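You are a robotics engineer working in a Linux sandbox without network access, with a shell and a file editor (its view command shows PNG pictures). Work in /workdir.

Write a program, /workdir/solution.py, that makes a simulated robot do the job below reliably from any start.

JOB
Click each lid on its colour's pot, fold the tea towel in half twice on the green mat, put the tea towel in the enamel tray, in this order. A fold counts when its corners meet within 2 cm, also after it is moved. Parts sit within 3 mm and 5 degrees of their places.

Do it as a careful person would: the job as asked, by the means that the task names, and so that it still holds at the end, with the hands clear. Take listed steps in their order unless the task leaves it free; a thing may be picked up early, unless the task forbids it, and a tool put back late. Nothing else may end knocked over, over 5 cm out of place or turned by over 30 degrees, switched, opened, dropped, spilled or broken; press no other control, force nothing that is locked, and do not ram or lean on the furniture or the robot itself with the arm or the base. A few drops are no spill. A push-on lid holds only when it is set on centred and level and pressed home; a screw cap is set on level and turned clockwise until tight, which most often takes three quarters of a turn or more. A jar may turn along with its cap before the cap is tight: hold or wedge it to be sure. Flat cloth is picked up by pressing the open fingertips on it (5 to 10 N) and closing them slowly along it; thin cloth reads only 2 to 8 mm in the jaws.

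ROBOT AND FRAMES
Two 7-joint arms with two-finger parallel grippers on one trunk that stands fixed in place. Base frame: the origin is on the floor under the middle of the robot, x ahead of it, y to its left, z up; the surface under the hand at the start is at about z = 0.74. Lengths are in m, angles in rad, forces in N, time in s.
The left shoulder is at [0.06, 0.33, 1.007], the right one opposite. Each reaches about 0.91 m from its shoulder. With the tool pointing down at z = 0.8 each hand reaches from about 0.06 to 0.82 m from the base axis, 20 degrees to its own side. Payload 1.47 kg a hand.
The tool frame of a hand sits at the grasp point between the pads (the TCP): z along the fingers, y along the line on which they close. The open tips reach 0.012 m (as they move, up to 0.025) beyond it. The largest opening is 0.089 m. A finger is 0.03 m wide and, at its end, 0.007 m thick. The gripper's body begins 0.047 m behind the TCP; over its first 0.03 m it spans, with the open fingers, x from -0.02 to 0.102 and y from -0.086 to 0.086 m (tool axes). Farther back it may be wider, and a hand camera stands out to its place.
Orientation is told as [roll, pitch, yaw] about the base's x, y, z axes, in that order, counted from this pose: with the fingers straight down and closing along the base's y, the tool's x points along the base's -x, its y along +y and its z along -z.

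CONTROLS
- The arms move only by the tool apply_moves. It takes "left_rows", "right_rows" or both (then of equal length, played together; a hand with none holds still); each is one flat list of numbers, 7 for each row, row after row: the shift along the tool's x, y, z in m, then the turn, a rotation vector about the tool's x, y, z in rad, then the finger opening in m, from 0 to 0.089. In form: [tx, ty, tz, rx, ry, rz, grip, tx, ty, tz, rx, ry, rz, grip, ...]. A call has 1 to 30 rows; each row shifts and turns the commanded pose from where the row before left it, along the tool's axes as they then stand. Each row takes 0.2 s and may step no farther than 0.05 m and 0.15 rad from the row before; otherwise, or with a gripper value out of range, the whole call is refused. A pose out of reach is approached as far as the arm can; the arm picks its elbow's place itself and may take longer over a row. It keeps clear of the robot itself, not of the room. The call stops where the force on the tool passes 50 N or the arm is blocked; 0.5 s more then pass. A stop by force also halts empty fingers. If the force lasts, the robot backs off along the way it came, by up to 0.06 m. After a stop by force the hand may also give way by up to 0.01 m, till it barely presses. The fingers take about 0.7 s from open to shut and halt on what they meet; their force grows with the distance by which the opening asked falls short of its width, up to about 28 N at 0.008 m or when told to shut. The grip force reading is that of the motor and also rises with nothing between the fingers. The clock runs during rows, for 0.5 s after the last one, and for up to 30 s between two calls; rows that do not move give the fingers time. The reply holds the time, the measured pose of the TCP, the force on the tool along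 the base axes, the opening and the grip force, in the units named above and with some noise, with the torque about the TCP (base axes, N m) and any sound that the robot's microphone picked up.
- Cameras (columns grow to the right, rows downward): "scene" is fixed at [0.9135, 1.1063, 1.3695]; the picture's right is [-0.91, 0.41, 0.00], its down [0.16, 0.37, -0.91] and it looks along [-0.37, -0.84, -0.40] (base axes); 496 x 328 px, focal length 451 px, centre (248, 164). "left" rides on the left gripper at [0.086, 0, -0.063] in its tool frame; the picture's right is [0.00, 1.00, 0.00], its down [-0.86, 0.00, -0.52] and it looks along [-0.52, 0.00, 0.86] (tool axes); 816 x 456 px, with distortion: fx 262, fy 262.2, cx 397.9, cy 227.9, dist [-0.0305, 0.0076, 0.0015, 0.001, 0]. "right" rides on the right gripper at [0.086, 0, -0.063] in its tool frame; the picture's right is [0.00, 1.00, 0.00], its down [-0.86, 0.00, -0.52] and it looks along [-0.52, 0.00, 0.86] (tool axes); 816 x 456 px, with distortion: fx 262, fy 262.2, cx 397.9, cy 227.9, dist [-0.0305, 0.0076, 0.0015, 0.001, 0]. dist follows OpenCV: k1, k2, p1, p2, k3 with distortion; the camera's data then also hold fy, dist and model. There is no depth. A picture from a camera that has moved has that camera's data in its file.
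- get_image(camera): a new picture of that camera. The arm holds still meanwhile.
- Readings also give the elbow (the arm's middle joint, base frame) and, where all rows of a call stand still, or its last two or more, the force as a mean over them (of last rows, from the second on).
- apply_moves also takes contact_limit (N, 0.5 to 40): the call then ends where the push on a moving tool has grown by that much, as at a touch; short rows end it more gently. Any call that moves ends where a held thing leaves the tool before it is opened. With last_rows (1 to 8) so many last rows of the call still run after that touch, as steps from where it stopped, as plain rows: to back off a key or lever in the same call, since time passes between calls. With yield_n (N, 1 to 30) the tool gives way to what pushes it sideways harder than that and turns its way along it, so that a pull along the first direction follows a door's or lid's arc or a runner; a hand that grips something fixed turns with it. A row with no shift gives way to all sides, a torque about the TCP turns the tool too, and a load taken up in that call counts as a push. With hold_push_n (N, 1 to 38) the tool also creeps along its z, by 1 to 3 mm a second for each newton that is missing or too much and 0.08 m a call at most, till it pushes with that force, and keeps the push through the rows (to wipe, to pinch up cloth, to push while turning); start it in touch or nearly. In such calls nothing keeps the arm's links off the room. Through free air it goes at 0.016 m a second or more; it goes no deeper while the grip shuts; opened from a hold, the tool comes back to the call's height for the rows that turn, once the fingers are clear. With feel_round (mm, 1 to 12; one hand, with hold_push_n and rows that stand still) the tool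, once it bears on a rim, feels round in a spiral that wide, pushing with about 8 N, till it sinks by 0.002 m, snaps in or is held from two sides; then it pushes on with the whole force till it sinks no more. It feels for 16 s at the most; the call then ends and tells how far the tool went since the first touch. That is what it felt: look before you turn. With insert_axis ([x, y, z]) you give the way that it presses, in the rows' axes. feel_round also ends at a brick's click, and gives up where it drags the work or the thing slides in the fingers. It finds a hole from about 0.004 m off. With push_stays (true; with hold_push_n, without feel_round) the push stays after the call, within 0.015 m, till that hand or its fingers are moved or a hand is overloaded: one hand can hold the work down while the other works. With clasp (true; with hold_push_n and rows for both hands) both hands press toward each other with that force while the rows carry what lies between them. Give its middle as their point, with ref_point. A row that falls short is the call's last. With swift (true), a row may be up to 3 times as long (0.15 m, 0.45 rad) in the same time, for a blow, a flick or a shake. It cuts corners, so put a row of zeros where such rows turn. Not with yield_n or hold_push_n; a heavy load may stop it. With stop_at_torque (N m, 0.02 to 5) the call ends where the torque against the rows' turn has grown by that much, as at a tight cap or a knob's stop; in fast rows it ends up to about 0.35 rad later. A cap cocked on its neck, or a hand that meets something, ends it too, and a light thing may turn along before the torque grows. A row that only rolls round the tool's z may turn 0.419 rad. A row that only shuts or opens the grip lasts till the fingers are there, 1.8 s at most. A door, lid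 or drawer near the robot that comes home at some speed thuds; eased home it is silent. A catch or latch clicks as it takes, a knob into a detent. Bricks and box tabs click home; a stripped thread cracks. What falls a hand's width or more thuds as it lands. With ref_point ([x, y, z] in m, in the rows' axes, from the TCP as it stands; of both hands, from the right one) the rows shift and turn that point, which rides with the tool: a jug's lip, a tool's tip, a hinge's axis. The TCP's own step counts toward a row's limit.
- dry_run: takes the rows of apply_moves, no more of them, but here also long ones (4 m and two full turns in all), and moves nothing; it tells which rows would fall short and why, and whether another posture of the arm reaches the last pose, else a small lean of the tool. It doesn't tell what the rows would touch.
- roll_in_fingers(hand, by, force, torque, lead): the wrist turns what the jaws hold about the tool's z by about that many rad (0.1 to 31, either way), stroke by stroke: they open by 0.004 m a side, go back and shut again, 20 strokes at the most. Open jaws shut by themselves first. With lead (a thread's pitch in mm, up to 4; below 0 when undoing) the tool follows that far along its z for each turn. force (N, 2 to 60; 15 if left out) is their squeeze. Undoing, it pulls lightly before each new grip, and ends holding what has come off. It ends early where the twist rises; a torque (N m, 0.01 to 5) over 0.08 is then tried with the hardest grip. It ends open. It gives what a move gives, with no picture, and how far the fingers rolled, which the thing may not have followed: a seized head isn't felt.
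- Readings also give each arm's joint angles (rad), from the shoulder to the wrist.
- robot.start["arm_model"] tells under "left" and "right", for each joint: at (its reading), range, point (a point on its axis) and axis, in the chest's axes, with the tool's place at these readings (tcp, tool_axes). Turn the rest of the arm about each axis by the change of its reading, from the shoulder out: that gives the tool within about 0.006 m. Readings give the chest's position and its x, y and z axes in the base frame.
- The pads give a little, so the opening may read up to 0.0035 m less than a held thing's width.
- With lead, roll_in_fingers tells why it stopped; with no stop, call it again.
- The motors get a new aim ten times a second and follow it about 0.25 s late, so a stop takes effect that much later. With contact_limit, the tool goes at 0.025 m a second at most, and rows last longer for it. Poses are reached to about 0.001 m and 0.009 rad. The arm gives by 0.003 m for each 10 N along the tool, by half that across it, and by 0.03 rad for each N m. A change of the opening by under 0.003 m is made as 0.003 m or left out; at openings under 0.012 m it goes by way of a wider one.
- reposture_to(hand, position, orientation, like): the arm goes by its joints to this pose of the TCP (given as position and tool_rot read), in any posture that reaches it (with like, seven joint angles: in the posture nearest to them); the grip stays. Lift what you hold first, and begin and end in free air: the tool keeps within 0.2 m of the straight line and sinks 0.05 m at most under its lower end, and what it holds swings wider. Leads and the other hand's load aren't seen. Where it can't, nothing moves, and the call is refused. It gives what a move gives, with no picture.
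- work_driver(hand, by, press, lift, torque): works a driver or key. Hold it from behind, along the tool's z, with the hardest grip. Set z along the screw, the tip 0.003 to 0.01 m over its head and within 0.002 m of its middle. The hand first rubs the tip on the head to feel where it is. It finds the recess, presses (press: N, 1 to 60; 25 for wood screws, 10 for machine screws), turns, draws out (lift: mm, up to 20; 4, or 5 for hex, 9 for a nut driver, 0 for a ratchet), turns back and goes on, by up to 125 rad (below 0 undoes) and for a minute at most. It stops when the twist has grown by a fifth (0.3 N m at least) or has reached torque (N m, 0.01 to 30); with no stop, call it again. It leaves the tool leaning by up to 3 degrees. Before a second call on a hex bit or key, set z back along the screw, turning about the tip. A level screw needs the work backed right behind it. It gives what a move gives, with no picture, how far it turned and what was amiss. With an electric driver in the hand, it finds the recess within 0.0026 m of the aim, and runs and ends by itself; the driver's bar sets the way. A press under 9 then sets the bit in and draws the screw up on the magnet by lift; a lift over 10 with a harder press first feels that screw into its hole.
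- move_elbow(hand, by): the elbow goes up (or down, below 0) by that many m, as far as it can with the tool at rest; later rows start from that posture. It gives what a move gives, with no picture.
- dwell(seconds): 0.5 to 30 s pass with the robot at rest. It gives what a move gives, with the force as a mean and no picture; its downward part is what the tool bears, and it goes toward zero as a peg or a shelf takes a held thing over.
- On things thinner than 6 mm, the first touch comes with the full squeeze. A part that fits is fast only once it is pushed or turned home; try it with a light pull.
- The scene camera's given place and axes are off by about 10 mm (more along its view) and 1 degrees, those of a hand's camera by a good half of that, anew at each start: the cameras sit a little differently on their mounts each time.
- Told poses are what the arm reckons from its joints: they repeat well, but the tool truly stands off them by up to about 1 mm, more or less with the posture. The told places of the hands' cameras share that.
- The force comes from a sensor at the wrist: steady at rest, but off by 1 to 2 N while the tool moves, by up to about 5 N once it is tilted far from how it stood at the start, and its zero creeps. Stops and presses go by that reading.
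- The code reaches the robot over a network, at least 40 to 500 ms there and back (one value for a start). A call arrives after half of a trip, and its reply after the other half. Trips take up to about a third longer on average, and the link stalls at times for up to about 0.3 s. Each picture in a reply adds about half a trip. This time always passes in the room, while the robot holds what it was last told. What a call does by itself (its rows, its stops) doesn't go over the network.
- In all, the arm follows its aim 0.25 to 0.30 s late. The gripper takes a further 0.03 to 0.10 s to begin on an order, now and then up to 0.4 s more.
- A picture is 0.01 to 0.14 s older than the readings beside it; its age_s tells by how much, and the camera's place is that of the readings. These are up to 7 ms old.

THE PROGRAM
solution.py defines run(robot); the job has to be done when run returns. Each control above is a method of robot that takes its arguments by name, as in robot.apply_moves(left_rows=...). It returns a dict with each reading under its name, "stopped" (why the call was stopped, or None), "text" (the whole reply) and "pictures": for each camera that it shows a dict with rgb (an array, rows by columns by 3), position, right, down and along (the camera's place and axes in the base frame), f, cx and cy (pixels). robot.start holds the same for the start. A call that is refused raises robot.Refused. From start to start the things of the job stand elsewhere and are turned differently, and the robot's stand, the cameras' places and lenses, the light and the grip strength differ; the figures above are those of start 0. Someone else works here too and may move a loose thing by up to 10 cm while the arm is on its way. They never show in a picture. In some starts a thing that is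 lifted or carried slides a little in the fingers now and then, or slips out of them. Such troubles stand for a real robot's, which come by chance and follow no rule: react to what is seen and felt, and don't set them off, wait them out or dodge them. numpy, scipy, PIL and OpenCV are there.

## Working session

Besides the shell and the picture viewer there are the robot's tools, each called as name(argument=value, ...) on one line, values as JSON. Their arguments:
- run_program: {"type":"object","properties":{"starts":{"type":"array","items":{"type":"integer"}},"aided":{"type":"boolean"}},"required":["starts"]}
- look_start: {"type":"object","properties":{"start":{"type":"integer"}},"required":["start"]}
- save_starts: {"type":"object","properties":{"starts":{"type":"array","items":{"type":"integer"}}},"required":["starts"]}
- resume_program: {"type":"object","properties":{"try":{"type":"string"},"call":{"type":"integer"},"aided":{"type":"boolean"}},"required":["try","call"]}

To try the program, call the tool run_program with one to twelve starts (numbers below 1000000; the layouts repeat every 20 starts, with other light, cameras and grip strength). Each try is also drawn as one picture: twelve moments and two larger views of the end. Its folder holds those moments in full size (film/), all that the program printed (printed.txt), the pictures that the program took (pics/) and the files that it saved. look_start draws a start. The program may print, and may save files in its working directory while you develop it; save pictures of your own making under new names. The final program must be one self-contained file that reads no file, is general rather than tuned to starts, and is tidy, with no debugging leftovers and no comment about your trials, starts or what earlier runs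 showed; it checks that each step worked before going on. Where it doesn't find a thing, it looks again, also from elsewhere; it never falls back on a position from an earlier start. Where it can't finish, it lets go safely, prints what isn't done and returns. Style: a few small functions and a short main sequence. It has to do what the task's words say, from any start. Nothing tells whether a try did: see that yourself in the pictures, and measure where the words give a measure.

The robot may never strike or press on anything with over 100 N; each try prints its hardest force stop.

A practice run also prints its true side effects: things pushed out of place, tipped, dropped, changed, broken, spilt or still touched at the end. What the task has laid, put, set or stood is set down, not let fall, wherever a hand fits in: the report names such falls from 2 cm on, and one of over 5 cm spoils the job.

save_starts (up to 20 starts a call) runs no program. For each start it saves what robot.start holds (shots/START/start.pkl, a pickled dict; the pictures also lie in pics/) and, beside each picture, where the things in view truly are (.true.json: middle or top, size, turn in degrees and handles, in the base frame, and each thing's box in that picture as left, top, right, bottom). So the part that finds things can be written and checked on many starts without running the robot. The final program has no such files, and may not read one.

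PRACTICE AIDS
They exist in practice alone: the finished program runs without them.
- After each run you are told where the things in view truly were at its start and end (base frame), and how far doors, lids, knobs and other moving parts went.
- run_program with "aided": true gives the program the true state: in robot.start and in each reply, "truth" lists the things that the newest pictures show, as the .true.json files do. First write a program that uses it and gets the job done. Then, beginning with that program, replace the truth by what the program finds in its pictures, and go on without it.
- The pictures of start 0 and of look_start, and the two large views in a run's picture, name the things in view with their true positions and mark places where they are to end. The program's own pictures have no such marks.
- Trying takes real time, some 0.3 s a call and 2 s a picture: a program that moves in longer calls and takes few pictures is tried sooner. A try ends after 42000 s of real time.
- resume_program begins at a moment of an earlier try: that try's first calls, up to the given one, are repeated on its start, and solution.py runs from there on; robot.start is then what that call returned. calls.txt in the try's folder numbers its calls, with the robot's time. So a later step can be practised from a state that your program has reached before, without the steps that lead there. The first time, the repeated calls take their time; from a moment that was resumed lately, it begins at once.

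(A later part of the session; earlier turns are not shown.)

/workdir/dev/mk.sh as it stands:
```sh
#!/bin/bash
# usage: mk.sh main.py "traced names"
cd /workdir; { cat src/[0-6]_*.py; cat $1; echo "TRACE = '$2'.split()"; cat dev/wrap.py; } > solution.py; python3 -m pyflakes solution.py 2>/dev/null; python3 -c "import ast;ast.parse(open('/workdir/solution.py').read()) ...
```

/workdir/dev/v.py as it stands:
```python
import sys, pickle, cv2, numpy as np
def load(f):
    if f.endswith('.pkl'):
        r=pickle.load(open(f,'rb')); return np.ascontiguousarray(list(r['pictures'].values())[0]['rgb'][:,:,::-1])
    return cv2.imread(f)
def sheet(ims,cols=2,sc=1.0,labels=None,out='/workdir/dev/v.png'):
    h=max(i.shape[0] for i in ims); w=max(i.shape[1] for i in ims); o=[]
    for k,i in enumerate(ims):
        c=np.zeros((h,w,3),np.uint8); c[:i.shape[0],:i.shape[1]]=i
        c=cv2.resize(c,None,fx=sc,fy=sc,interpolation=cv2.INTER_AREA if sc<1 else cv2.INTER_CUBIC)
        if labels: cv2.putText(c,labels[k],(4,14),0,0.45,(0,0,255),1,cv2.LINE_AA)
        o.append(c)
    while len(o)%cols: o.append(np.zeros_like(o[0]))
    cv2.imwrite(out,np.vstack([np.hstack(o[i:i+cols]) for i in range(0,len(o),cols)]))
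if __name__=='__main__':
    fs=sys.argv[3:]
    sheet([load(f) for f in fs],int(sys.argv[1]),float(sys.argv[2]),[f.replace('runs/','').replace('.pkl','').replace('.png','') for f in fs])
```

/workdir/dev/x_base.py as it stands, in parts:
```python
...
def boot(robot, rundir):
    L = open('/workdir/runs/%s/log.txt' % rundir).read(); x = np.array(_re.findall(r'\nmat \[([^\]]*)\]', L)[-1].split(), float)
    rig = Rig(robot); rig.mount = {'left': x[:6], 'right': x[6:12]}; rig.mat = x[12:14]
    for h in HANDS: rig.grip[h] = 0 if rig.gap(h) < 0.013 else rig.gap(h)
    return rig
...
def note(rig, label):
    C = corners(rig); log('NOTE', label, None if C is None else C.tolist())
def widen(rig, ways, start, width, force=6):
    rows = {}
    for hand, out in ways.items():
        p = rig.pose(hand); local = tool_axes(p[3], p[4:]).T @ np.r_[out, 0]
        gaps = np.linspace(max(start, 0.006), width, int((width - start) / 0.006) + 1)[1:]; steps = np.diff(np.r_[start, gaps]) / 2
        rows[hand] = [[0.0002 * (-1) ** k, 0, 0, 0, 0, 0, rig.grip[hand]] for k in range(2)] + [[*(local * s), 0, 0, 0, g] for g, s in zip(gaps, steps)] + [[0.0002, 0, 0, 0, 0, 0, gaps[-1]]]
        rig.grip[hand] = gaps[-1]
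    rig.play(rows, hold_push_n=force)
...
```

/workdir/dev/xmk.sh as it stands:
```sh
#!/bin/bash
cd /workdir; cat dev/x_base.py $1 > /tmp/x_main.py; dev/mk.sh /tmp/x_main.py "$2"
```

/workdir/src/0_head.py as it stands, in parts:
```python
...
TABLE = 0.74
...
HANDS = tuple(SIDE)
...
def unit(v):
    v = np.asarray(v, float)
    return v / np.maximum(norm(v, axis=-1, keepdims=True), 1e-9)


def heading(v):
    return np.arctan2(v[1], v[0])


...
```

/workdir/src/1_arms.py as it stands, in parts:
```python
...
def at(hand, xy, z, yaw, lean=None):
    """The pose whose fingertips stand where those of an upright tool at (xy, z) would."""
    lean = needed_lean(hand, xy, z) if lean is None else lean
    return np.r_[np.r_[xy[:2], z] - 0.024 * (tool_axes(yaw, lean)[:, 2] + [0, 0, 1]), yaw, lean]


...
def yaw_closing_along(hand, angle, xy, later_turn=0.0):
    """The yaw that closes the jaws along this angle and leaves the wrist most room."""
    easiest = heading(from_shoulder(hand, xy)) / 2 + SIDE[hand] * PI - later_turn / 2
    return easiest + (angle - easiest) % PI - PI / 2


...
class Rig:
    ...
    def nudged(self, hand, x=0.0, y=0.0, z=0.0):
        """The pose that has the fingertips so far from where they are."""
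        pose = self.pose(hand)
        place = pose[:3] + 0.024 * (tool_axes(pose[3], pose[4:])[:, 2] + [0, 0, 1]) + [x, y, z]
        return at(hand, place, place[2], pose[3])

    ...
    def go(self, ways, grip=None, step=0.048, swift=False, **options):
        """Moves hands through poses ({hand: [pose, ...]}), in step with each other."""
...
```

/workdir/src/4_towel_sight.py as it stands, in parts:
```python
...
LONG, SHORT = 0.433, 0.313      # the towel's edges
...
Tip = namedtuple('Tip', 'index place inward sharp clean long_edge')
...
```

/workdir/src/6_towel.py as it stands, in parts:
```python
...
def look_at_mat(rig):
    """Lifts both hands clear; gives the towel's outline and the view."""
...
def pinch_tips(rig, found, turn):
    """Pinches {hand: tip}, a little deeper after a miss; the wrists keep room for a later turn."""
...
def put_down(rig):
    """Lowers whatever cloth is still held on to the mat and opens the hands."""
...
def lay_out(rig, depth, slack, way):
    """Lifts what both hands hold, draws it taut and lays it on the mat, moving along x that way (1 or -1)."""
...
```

View /workdir/dev/v.png

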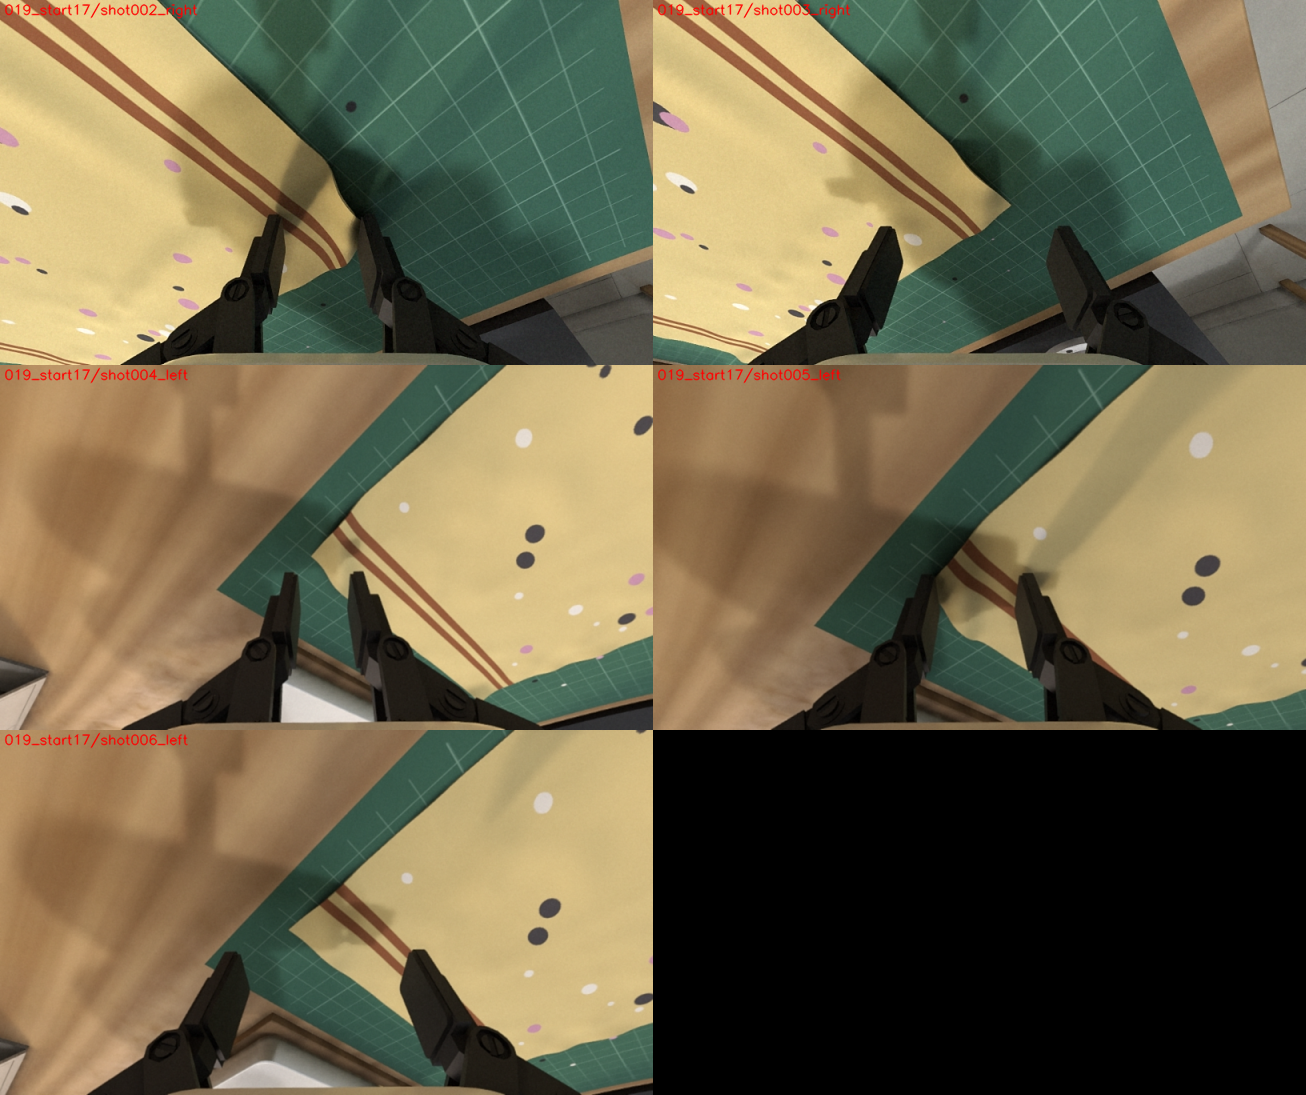

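```bash
cd /workdir; python3 - <<'EOF'
import json,glob
for s in range(20):
    for f in sorted(glob.glob(f'shots/{s}/pics/*.true.json')):
        T=[t for t in json.load(open(f))['things'] if t['name']=='green mat']
        if T: print(s,T[0]['top'][:2],end='; '); break
EOF
cat >> dev/x_base.py <<'EOF'
def apparent(outline, d):
    r = outline @ d; return outline[r > r.max() - 0.003].mean(0)
def plough(rig, tip, inw, back=0.05, force=4):
    spots = {h: (tip[h] + back * inw[h], yaw_closing_along(h, heading(inw[h]), tip[h])) for h in tip}
    rig.go({h: [at(h, xy, TABLE + 0.09, yaw)] for h, (xy, yaw) in spots.items()}, grip=0.014, swift=True)
    rig.go({h: [at(h, xy, TABLE + 0.029, yaw)] for h, (xy, yaw) in spots.items()}, step=0.03)
    note(rig, 'on')
    for h in tip: rig.view(h)
    widen(rig, {h: -inw[h] for h in tip}, 0.014, 0.085, force)
    rig.go({h: [rig.nudged(h, z=0.04)] for h in tip}); note(rig, 'ploughed')
    for h in tip: rig.view(h)
EOF
cat > dev/x1.py <<'EOF'
def run(robot):
    rig = boot(robot, '017_start17')
    outline, view = look_at_mat(rig)
    inw = {'left': unit([1, -1]), 'right': unit([1, 1])}
    pair = {h: Tip(0, apparent(outline, -inw[h]), inw[h], 1, 1, None) for h in HANDS}
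    pinch_tips(rig, pair, 0)
    lay_out(rig, SHORT - 0.03, 0.01, 1); put_down(rig)
    outline, view = look_at_mat(rig)
    inw = {'left': unit([-1, -1]), 'right': unit([-1, 1])}
    plough(rig, {h: apparent(outline, -inw[h]) for h in HANDS}, inw)
    outline, view = look_at_mat(rig)
EOF
dev/xmk.sh dev/x1.py ""
```

```text
0 [0.5, -0.22]; 1 [0.6, -0.22]; 2 [0.5, -0.27]; 3 [0.55, -0.22]; 4 [0.5, -0.22]; 5 [0.55, -0.17]; 6 [0.5, -0.12]; 7 [0.65, -0.17]; 8 [0.5, -0.22]; 9 [0.6, -0.32]; 10 [0.65, -0.17]; 11 [0.55, -0.12]; 12 [0.5, -0.22]; 13 [0.5, -0.22]; 14 [0.75, -0.17]; 15 [0.55, -0.22]; 16 [0.55, -0.17]; 17 [0.45, -0.22]; 18 [0.5, -0.12]; 19 [0.5, -0.22]; 
```

resume_program(try="017_start17", call=42, aided=true)

```text
start 17: the program ran to its end; ended at 157 s after 25 calls; force stops 0; side effects: none; picture: runs/020_start17/film.png
truly, at the start (base frame, m): pot lid middle [0.257, 0.208, 0.757], turned -90.0 degrees; pot lid middle [0.261, 0.44, 0.754], turned -105.0 degrees; pot lid middle [0.247, 0.117, 0.757], turned 129.0 degrees; pot lid middle [0.257, 0.27, 0.757], turned -90.0 degrees; pot lid middle [0.257, 0.332, 0.757], turned -90.0 degrees; tea towel middle [0.331, -0.399, 0.759], its own corners [[0.323, -0.362, 0.741], [0.451, -0.472, 0.743], [0.372, -0.424, 0.793], [0.21, -0.346, 0.741]], 25% lying open; green mat top [0.45, -0.22, 0.74], turned 90.0 degrees; enamel tray top [0.5, 0.27, 0.753], turned -90.0 degrees; drying rack middle [0.53, 0.615, 0.754], turned -90.0 degrees; enamel tray middle [0.5, 0.27, 0.761], turned -90.0 degrees
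truly, at the end (base frame, m): pot lid middle [0.257, 0.208, 0.757], turned -90.0 degrees; pot lid middle [0.261, 0.44, 0.754], turned -105.0 degrees; pot lid middle [0.247, 0.117, 0.757], turned 129.0 degrees; pot lid middle [0.257, 0.27, 0.757], turned -90.0 degrees; pot lid middle [0.257, 0.332, 0.757], turned -90.0 degrees; tea towel middle [0.599, -0.168, 0.742], its own corners [[0.647, 0.024, 0.764], [0.686, -0.387, 0.743], [0.444, -0.38, 0.741], [0.469, 0.054, 0.742]], 82% lying open; green mat top [0.45, -0.22, 0.74], turned 90.0 degrees; enamel tray top [0.5, 0.27, 0.753], turned -90.0 degrees; finger paint set middle [0.335, 0.27, 0.769], turned -90.0 degrees; finger paint board middle [0.425, 0.27, 0.744], turned -90.0 degrees; enamel tray middle [0.5, 0.27, 0.761], turned -90.0 degrees
```

```bash
cd /workdir; d=$(ls -d runs/* | tail -1); cut -c1-200 $d/log.txt; python3 dev/v.py 2 0.8 $d/shot00[2-9]*.pkl
```

```text
  #1 t=104.5 real 5 l [0.3479, 0.2839, 1.0194] [-0.0, -0.0, -3.14] F[0.1, 0.0, 0.2] gap 0.0883 0.0 r [0.4013, -0.2167, 1.1503] [-0.0, 0.35, 3.14] F[0.4, -0.4, -1.1] gap 0.0888 0.0  
  #2 shot001_right [[0.348, 0.009, 0.748], [0.347, -0.407, 0.741], [0.652, -0.426, 0.742], [0.655, 0.008, 0.741]] open 1.00 d [307, 305, 416, 434, 530, 516]
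  #3 t=106.9 real 9 l [0.3638, -0.0068, 0.8503] [-0.0, 0.01, -2.36] F[0.0, -0.2, 0.6] gap 0.0449 0.1 r [0.3649, -0.3824, 0.8511] [-0.01, -0.0, 2.36] F[-0.1, 0.2, -0.1] gap 0.0444 0.0  
  #4 t=108.4 real 11 l [0.3632, -0.0089, 0.7693] [0.0, -0.01, -2.36] F[0.0, -0.1, 0.3] gap 0.0449 0.0 r [0.3633, -0.3838, 0.7697] [0.0, 0.0, 2.35] F[0.7, -0.2, 0.1] gap 0.0444 0.0  
  #5 t=113.8 real 125 l [0.3646, -0.0108, 0.766] [0.01, -0.01, -2.36] F[0.0, 0.3, 7.3] gap 0.0000 22.5 r [0.3648, -0.3838, 0.7661] [0.0, 0.0, 2.35] F[-0.1, 0.2, 6.7] gap 0.0024 27.7 {'hold_push_n': 7}
  #6 t=115.5 real 32 l [0.3685, -0.0122, 0.8459] [-0.0, -0.0, -2.36] F[0.2, -0.2, 0.1] gap 0.0451 0.0  
  #7 t=117.0 real 26 l [0.3706, -0.015, 0.7705] [0.0, 0.0, -2.35] F[0.3, -0.1, 0.4] gap 0.0451 0.0  
  #8 t=122.6 real 106 l [0.3717, -0.0157, 0.7659] [0.0, 0.0, -2.36] F[-0.5, 0.2, 7.6] gap 0.0016 28.0 {'hold_push_n': 7} 
  #9 t=125.4 real 45 l [0.4185, -0.0175, 1.1092] [-0.0, 0.0, -2.34] F[0.3, -0.2, -0.5] gap 0.0016 28.2 r [0.418, -0.3749, 1.1097] [-0.0, 0.0, 2.37] F[-0.1, -0.1, -0.8] gap 0.0024 28.1  
  #10 t=127.7 real 31 r [0.4192, -0.3959, 1.1104] [-0.0, 0.0, 2.37] F[0.0, 1.8, -0.1] gap 0.0024 27.9 {'contact_limit': 2} stopped in row 6 (right hand): the force on the tool changed by as much as wa
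  #11 t=132.1 real 71 l [0.6533, -0.0126, 0.7736] [0.0, 0.0, -2.34] F[0.1, -0.2, 0.2] gap 0.0016 27.8 r [0.6514, -0.3816, 0.7725] [0.01, 0.0, 2.37] F[0.0, 0.0, 0.9] gap 0.0024 28.0  
  #12 t=133.9 real 27 l [0.653, -0.0128, 0.774] [0.0, 0.0, -2.34] F[0.0, -0.1, -0.1] gap 0.0276 0.0 r [0.6509, -0.3819, 0.7724] [0.01, 0.0, 2.37] F[0.2, -0.1, 0.1] gap 0.0276 0.0  
  #13 t=135.5 real 19 l [0.6784, -0.0122, 0.8039] [0.0, 0.0, -2.34] F[0.1, -0.2, -0.1] gap 0.0276 0.0 r [0.6755, -0.3824, 0.8025] [0.0, 0.0, 2.37] F[0.2, -0.1, -0.2] gap 0.0276 0.1  
  #14 t=138.4 real 16 l [0.3475, 0.283, 1.0201] [-0.0, 0.0, -3.14] F[0.1, -0.2, 0.0] gap 0.0888 0.0 r [0.4021, -0.219, 1.1512] [-0.0, 0.34, -3.14] F[-0.3, -0.1, -0.7] gap 0.0888 0.0  
  #15 shot002_right [[0.63, 0.003, 0.753], [0.657, -0.401, 0.752], [0.419, -0.414, 0.741], [0.436, 0.022, 0.742]] open 0.80 d [195, 238, 404, 436, 467, 477]
  #16 t=142.1 real 14 l [0.6448, -0.0329, 0.831] [0.0, 0.0, 2.36] F[0.2, -0.1, -0.1] gap 0.0139 0.1 r [0.6482, -0.3657, 0.8336] [0.0, 0.0, -2.35] F[-0.1, -0.1, -0.3] gap 0.0137 0.1  
  #17 t=144.4 real 31 l [0.6439, -0.035, 0.7695] [0.0, -0.0, 2.36] F[0.1, 0.1, -0.1] gap 0.0139 0.0 r [0.6468, -0.3676, 0.7687] [0.0, 0.0, -2.36] F[0.2, 0.0, 1.6] gap 0.0137 0.4  
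NOTE on [[0.622, 0.004, 0.749], [0.648, -0.399, 0.752], [0.419, -0.414, 0.741], [0.436, 0.022, 0.742]]
  #18 shot003_left [[0.622, 0.004, 0.749], [0.648, -0.399, 0.751], [0.419, -0.414, 0.741], [0.436, 0.022, 0.742]] open 0.80 d [187, 229, 403, 436, 464, 471]
  #19 shot004_right [[0.622, 0.004, 0.749], [0.648, -0.399, 0.751], [0.419, -0.414, 0.741], [0.436, 0.022, 0.742]] open 0.80 d [187, 229, 403, 436, 464, 471]
  #20 t=149.7 real 86 l [0.669, -0.0098, 0.7573] [0.0, 0.0, 2.35] F[-0.1, -0.4, 0.7] gap 0.0848 0.4 r [0.6718, -0.3934, 0.7554] [0.0, -0.0, -2.36] F[0.0, 0.2, 0.4] gap 0.0852 0.8 {'hold_push_n': 4} 
  #21 t=151.7 real 36 l [0.6686, -0.0093, 0.7936] [0.0, 0.0, 2.35] F[0.2, -0.1, 0.2] gap 0.0844 0.1 r [0.6712, -0.3928, 0.7941] [-0.0, 0.0, -2.35] F[0.0, -0.2, -0.3] gap 0.0852 0.0  
NOTE ploughed [[0.647, 0.024, 0.764], [0.686, -0.387, 0.743], [0.444, -0.38, 0.741], [0.469, 0.054, 0.742]]
  #22 shot005_left [[0.647, 0.024, 0.764], [0.686, -0.387, 0.743], [0.444, -0.38, 0.741], [0.469, 0.054, 0.742]] open 0.82 d [181, 242, 413, 434, 452, 491]
  #23 shot006_right [[0.647, 0.024, 0.764], [0.686, -0.387, 0.743], [0.444, -0.38, 0.741], [0.469, 0.054, 0.742]] open 0.82 d [181, 242, 413, 434, 452, 491]
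  #24 t=156.1 real 19 l [0.3484, 0.2825, 1.0215] [0.0, -0.0, -3.14] F[0.3, 0.0, -0.1] gap 0.0883 0.0 r [0.4033, -0.2168, 1.1518] [-0.0, 0.35, 3.14] F[-0.6, 0.0, -0.7] gap 0.0888 0.1  
  #25 shot007_right [[0.647, 0.024, 0.764], [0.686, -0.387, 0.743], [0.444, -0.38, 0.741], [0.469, 0.054, 0.742]] open 0.82 d [181, 242, 413, 434, 452, 491]
```

View /workdir/dev/v.png

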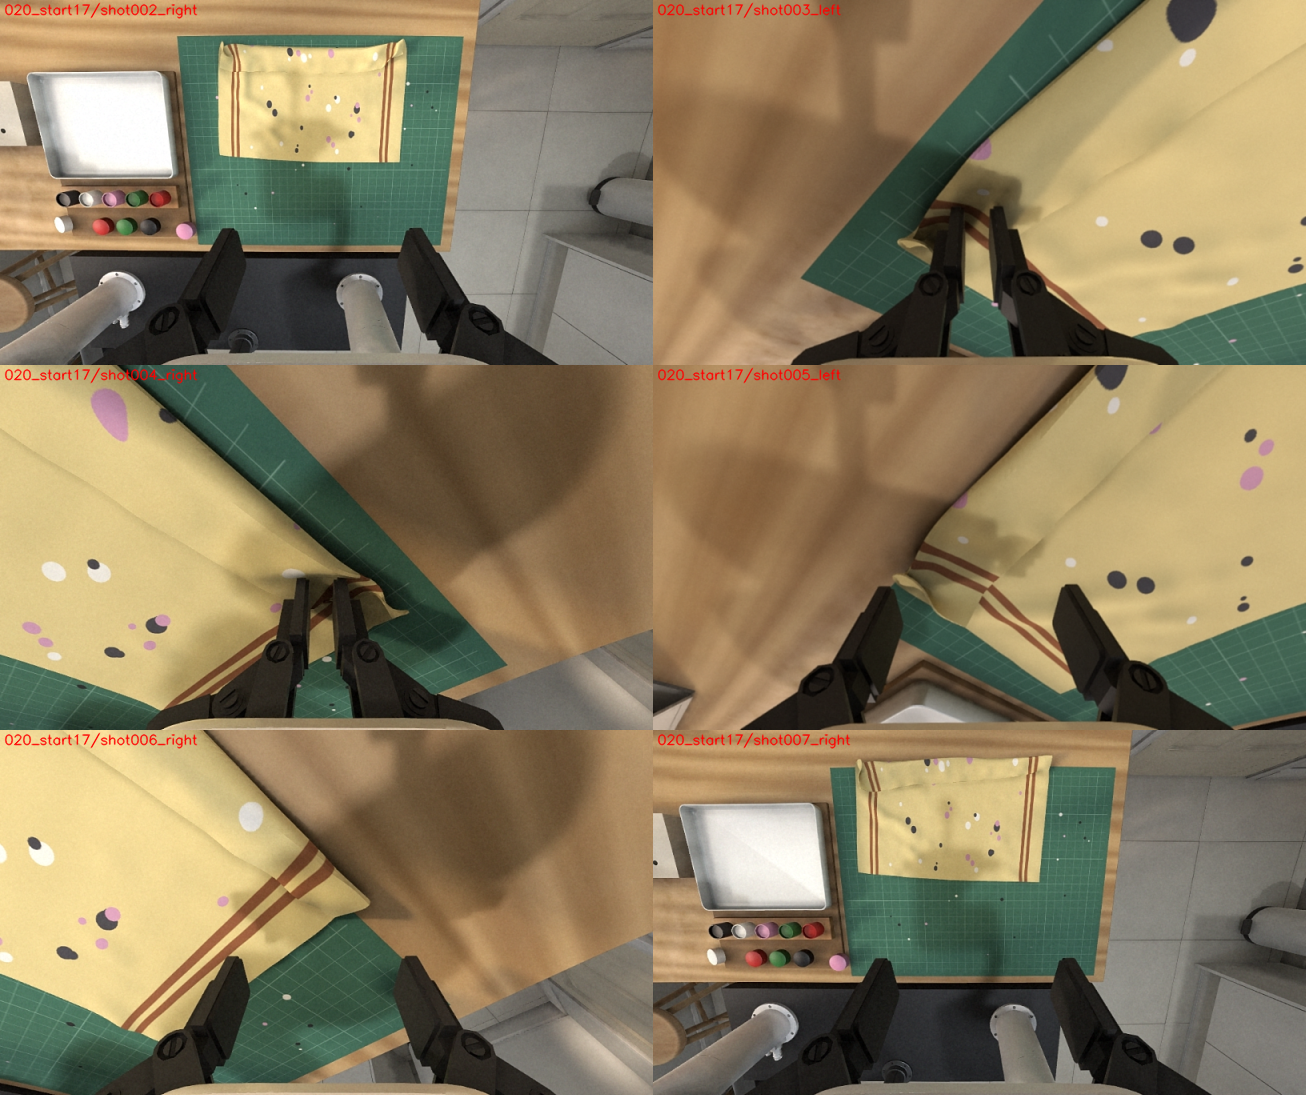

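```bash
cd /workdir; python3 - <<'EOF'
import pickle,glob
for s,ns in ((0,(15,16,17,18)),(9,(18,19,20,21)),(14,(18,19,20,21)),(17,(12,13,14,15))):
    for n in ns:
        f=glob.glob(f'runs/017_start{s}/shot{n:03d}*.pkl')[0]; r=pickle.load(open(f,'rb'))
        T=[t for t in r['truth'] if t['name']=='tea towel'][0]; print(s,n,T['top_z'],T['own_corners'],[k for k in T if k not in('name','top_z','own_corners','centre','corners','box','lies_open')])
EOF
python3 dev/v.py 2 0.9 runs/017_start{0/shot018,9/shot021,14/shot021,17/shot015}_left.pkl
```

```text
0 15 0.76 [[0.349, -0.409, 0.742], [0.345, 0.0, 0.76], [0.642, 0.018, 0.741], [0.625, -0.387, 0.741]] []
0 16 0.764 [[0.387, -0.408, 0.764], [0.393, -0.001, 0.764], [0.386, 0.016, 0.746], [0.389, -0.409, 0.759]] []
0 17 0.769 [[0.414, -0.225, 0.75], [0.435, -0.189, 0.741], [0.419, -0.231, 0.741], [0.447, -0.234, 0.763]] []
0 18 0.78 [[0.495, 0.184, 0.763], [0.48, 0.159, 0.754], [0.48, 0.159, 0.76], [0.515, 0.173, 0.78]] []
9 18 0.758 [[0.657, -0.504, 0.746], [0.626, -0.081, 0.758], [0.336, -0.095, 0.741], [0.352, -0.508, 0.741]] []
9 19 0.754 [[0.382, -0.516, 0.741], [0.381, -0.087, 0.743], [0.379, -0.086, 0.745], [0.381, -0.507, 0.747]] []
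9 20 0.759 [[0.38, -0.324, 0.742], [0.384, -0.315, 0.741], [0.382, -0.288, 0.741], [0.391, -0.326, 0.749]] []
9 21 0.775 [[0.594, 0.068, 0.76], [0.586, 0.074, 0.755], [0.591, 0.07, 0.754], [0.577, 0.093, 0.763]] []
14 18 0.753 [[0.796, 0.077, 0.751], [0.792, -0.343, 0.741], [0.502, -0.353, 0.741], [0.508, 0.053, 0.75]] []
14 19 0.765 [[0.535, 0.071, 0.745], [0.541, -0.351, 0.758], [0.534, -0.361, 0.755], [0.548, 0.049, 0.759]] []
14 20 0.775 [[0.539, -0.177, 0.741], [0.549, -0.177, 0.748], [0.532, -0.184, 0.741], [0.55, -0.11, 0.741]] []
14 21 0.783 [[0.74, 0.217, 0.754], [0.747, 0.226, 0.767], [0.731, 0.228, 0.759], [0.739, 0.271, 0.754]] []
17 12 0.753 [[0.348, 0.009, 0.748], [0.347, -0.407, 0.741], [0.652, -0.426, 0.742], [0.655, 0.008, 0.741]] []
17 13 0.755 [[0.38, 0.02, 0.745], [0.38, -0.406, 0.742], [0.381, -0.417, 0.741], [0.383, 0.018, 0.743]] []
17 14 0.767 [[0.393, -0.213, 0.741], [0.393, -0.223, 0.742], [0.402, -0.255, 0.741], [0.402, -0.219, 0.741]] []
17 15 0.783 [[0.416, 0.193, 0.754], [0.401, 0.205, 0.754], [0.418, 0.157, 0.754], [0.417, 0.193, 0.756]] []
```

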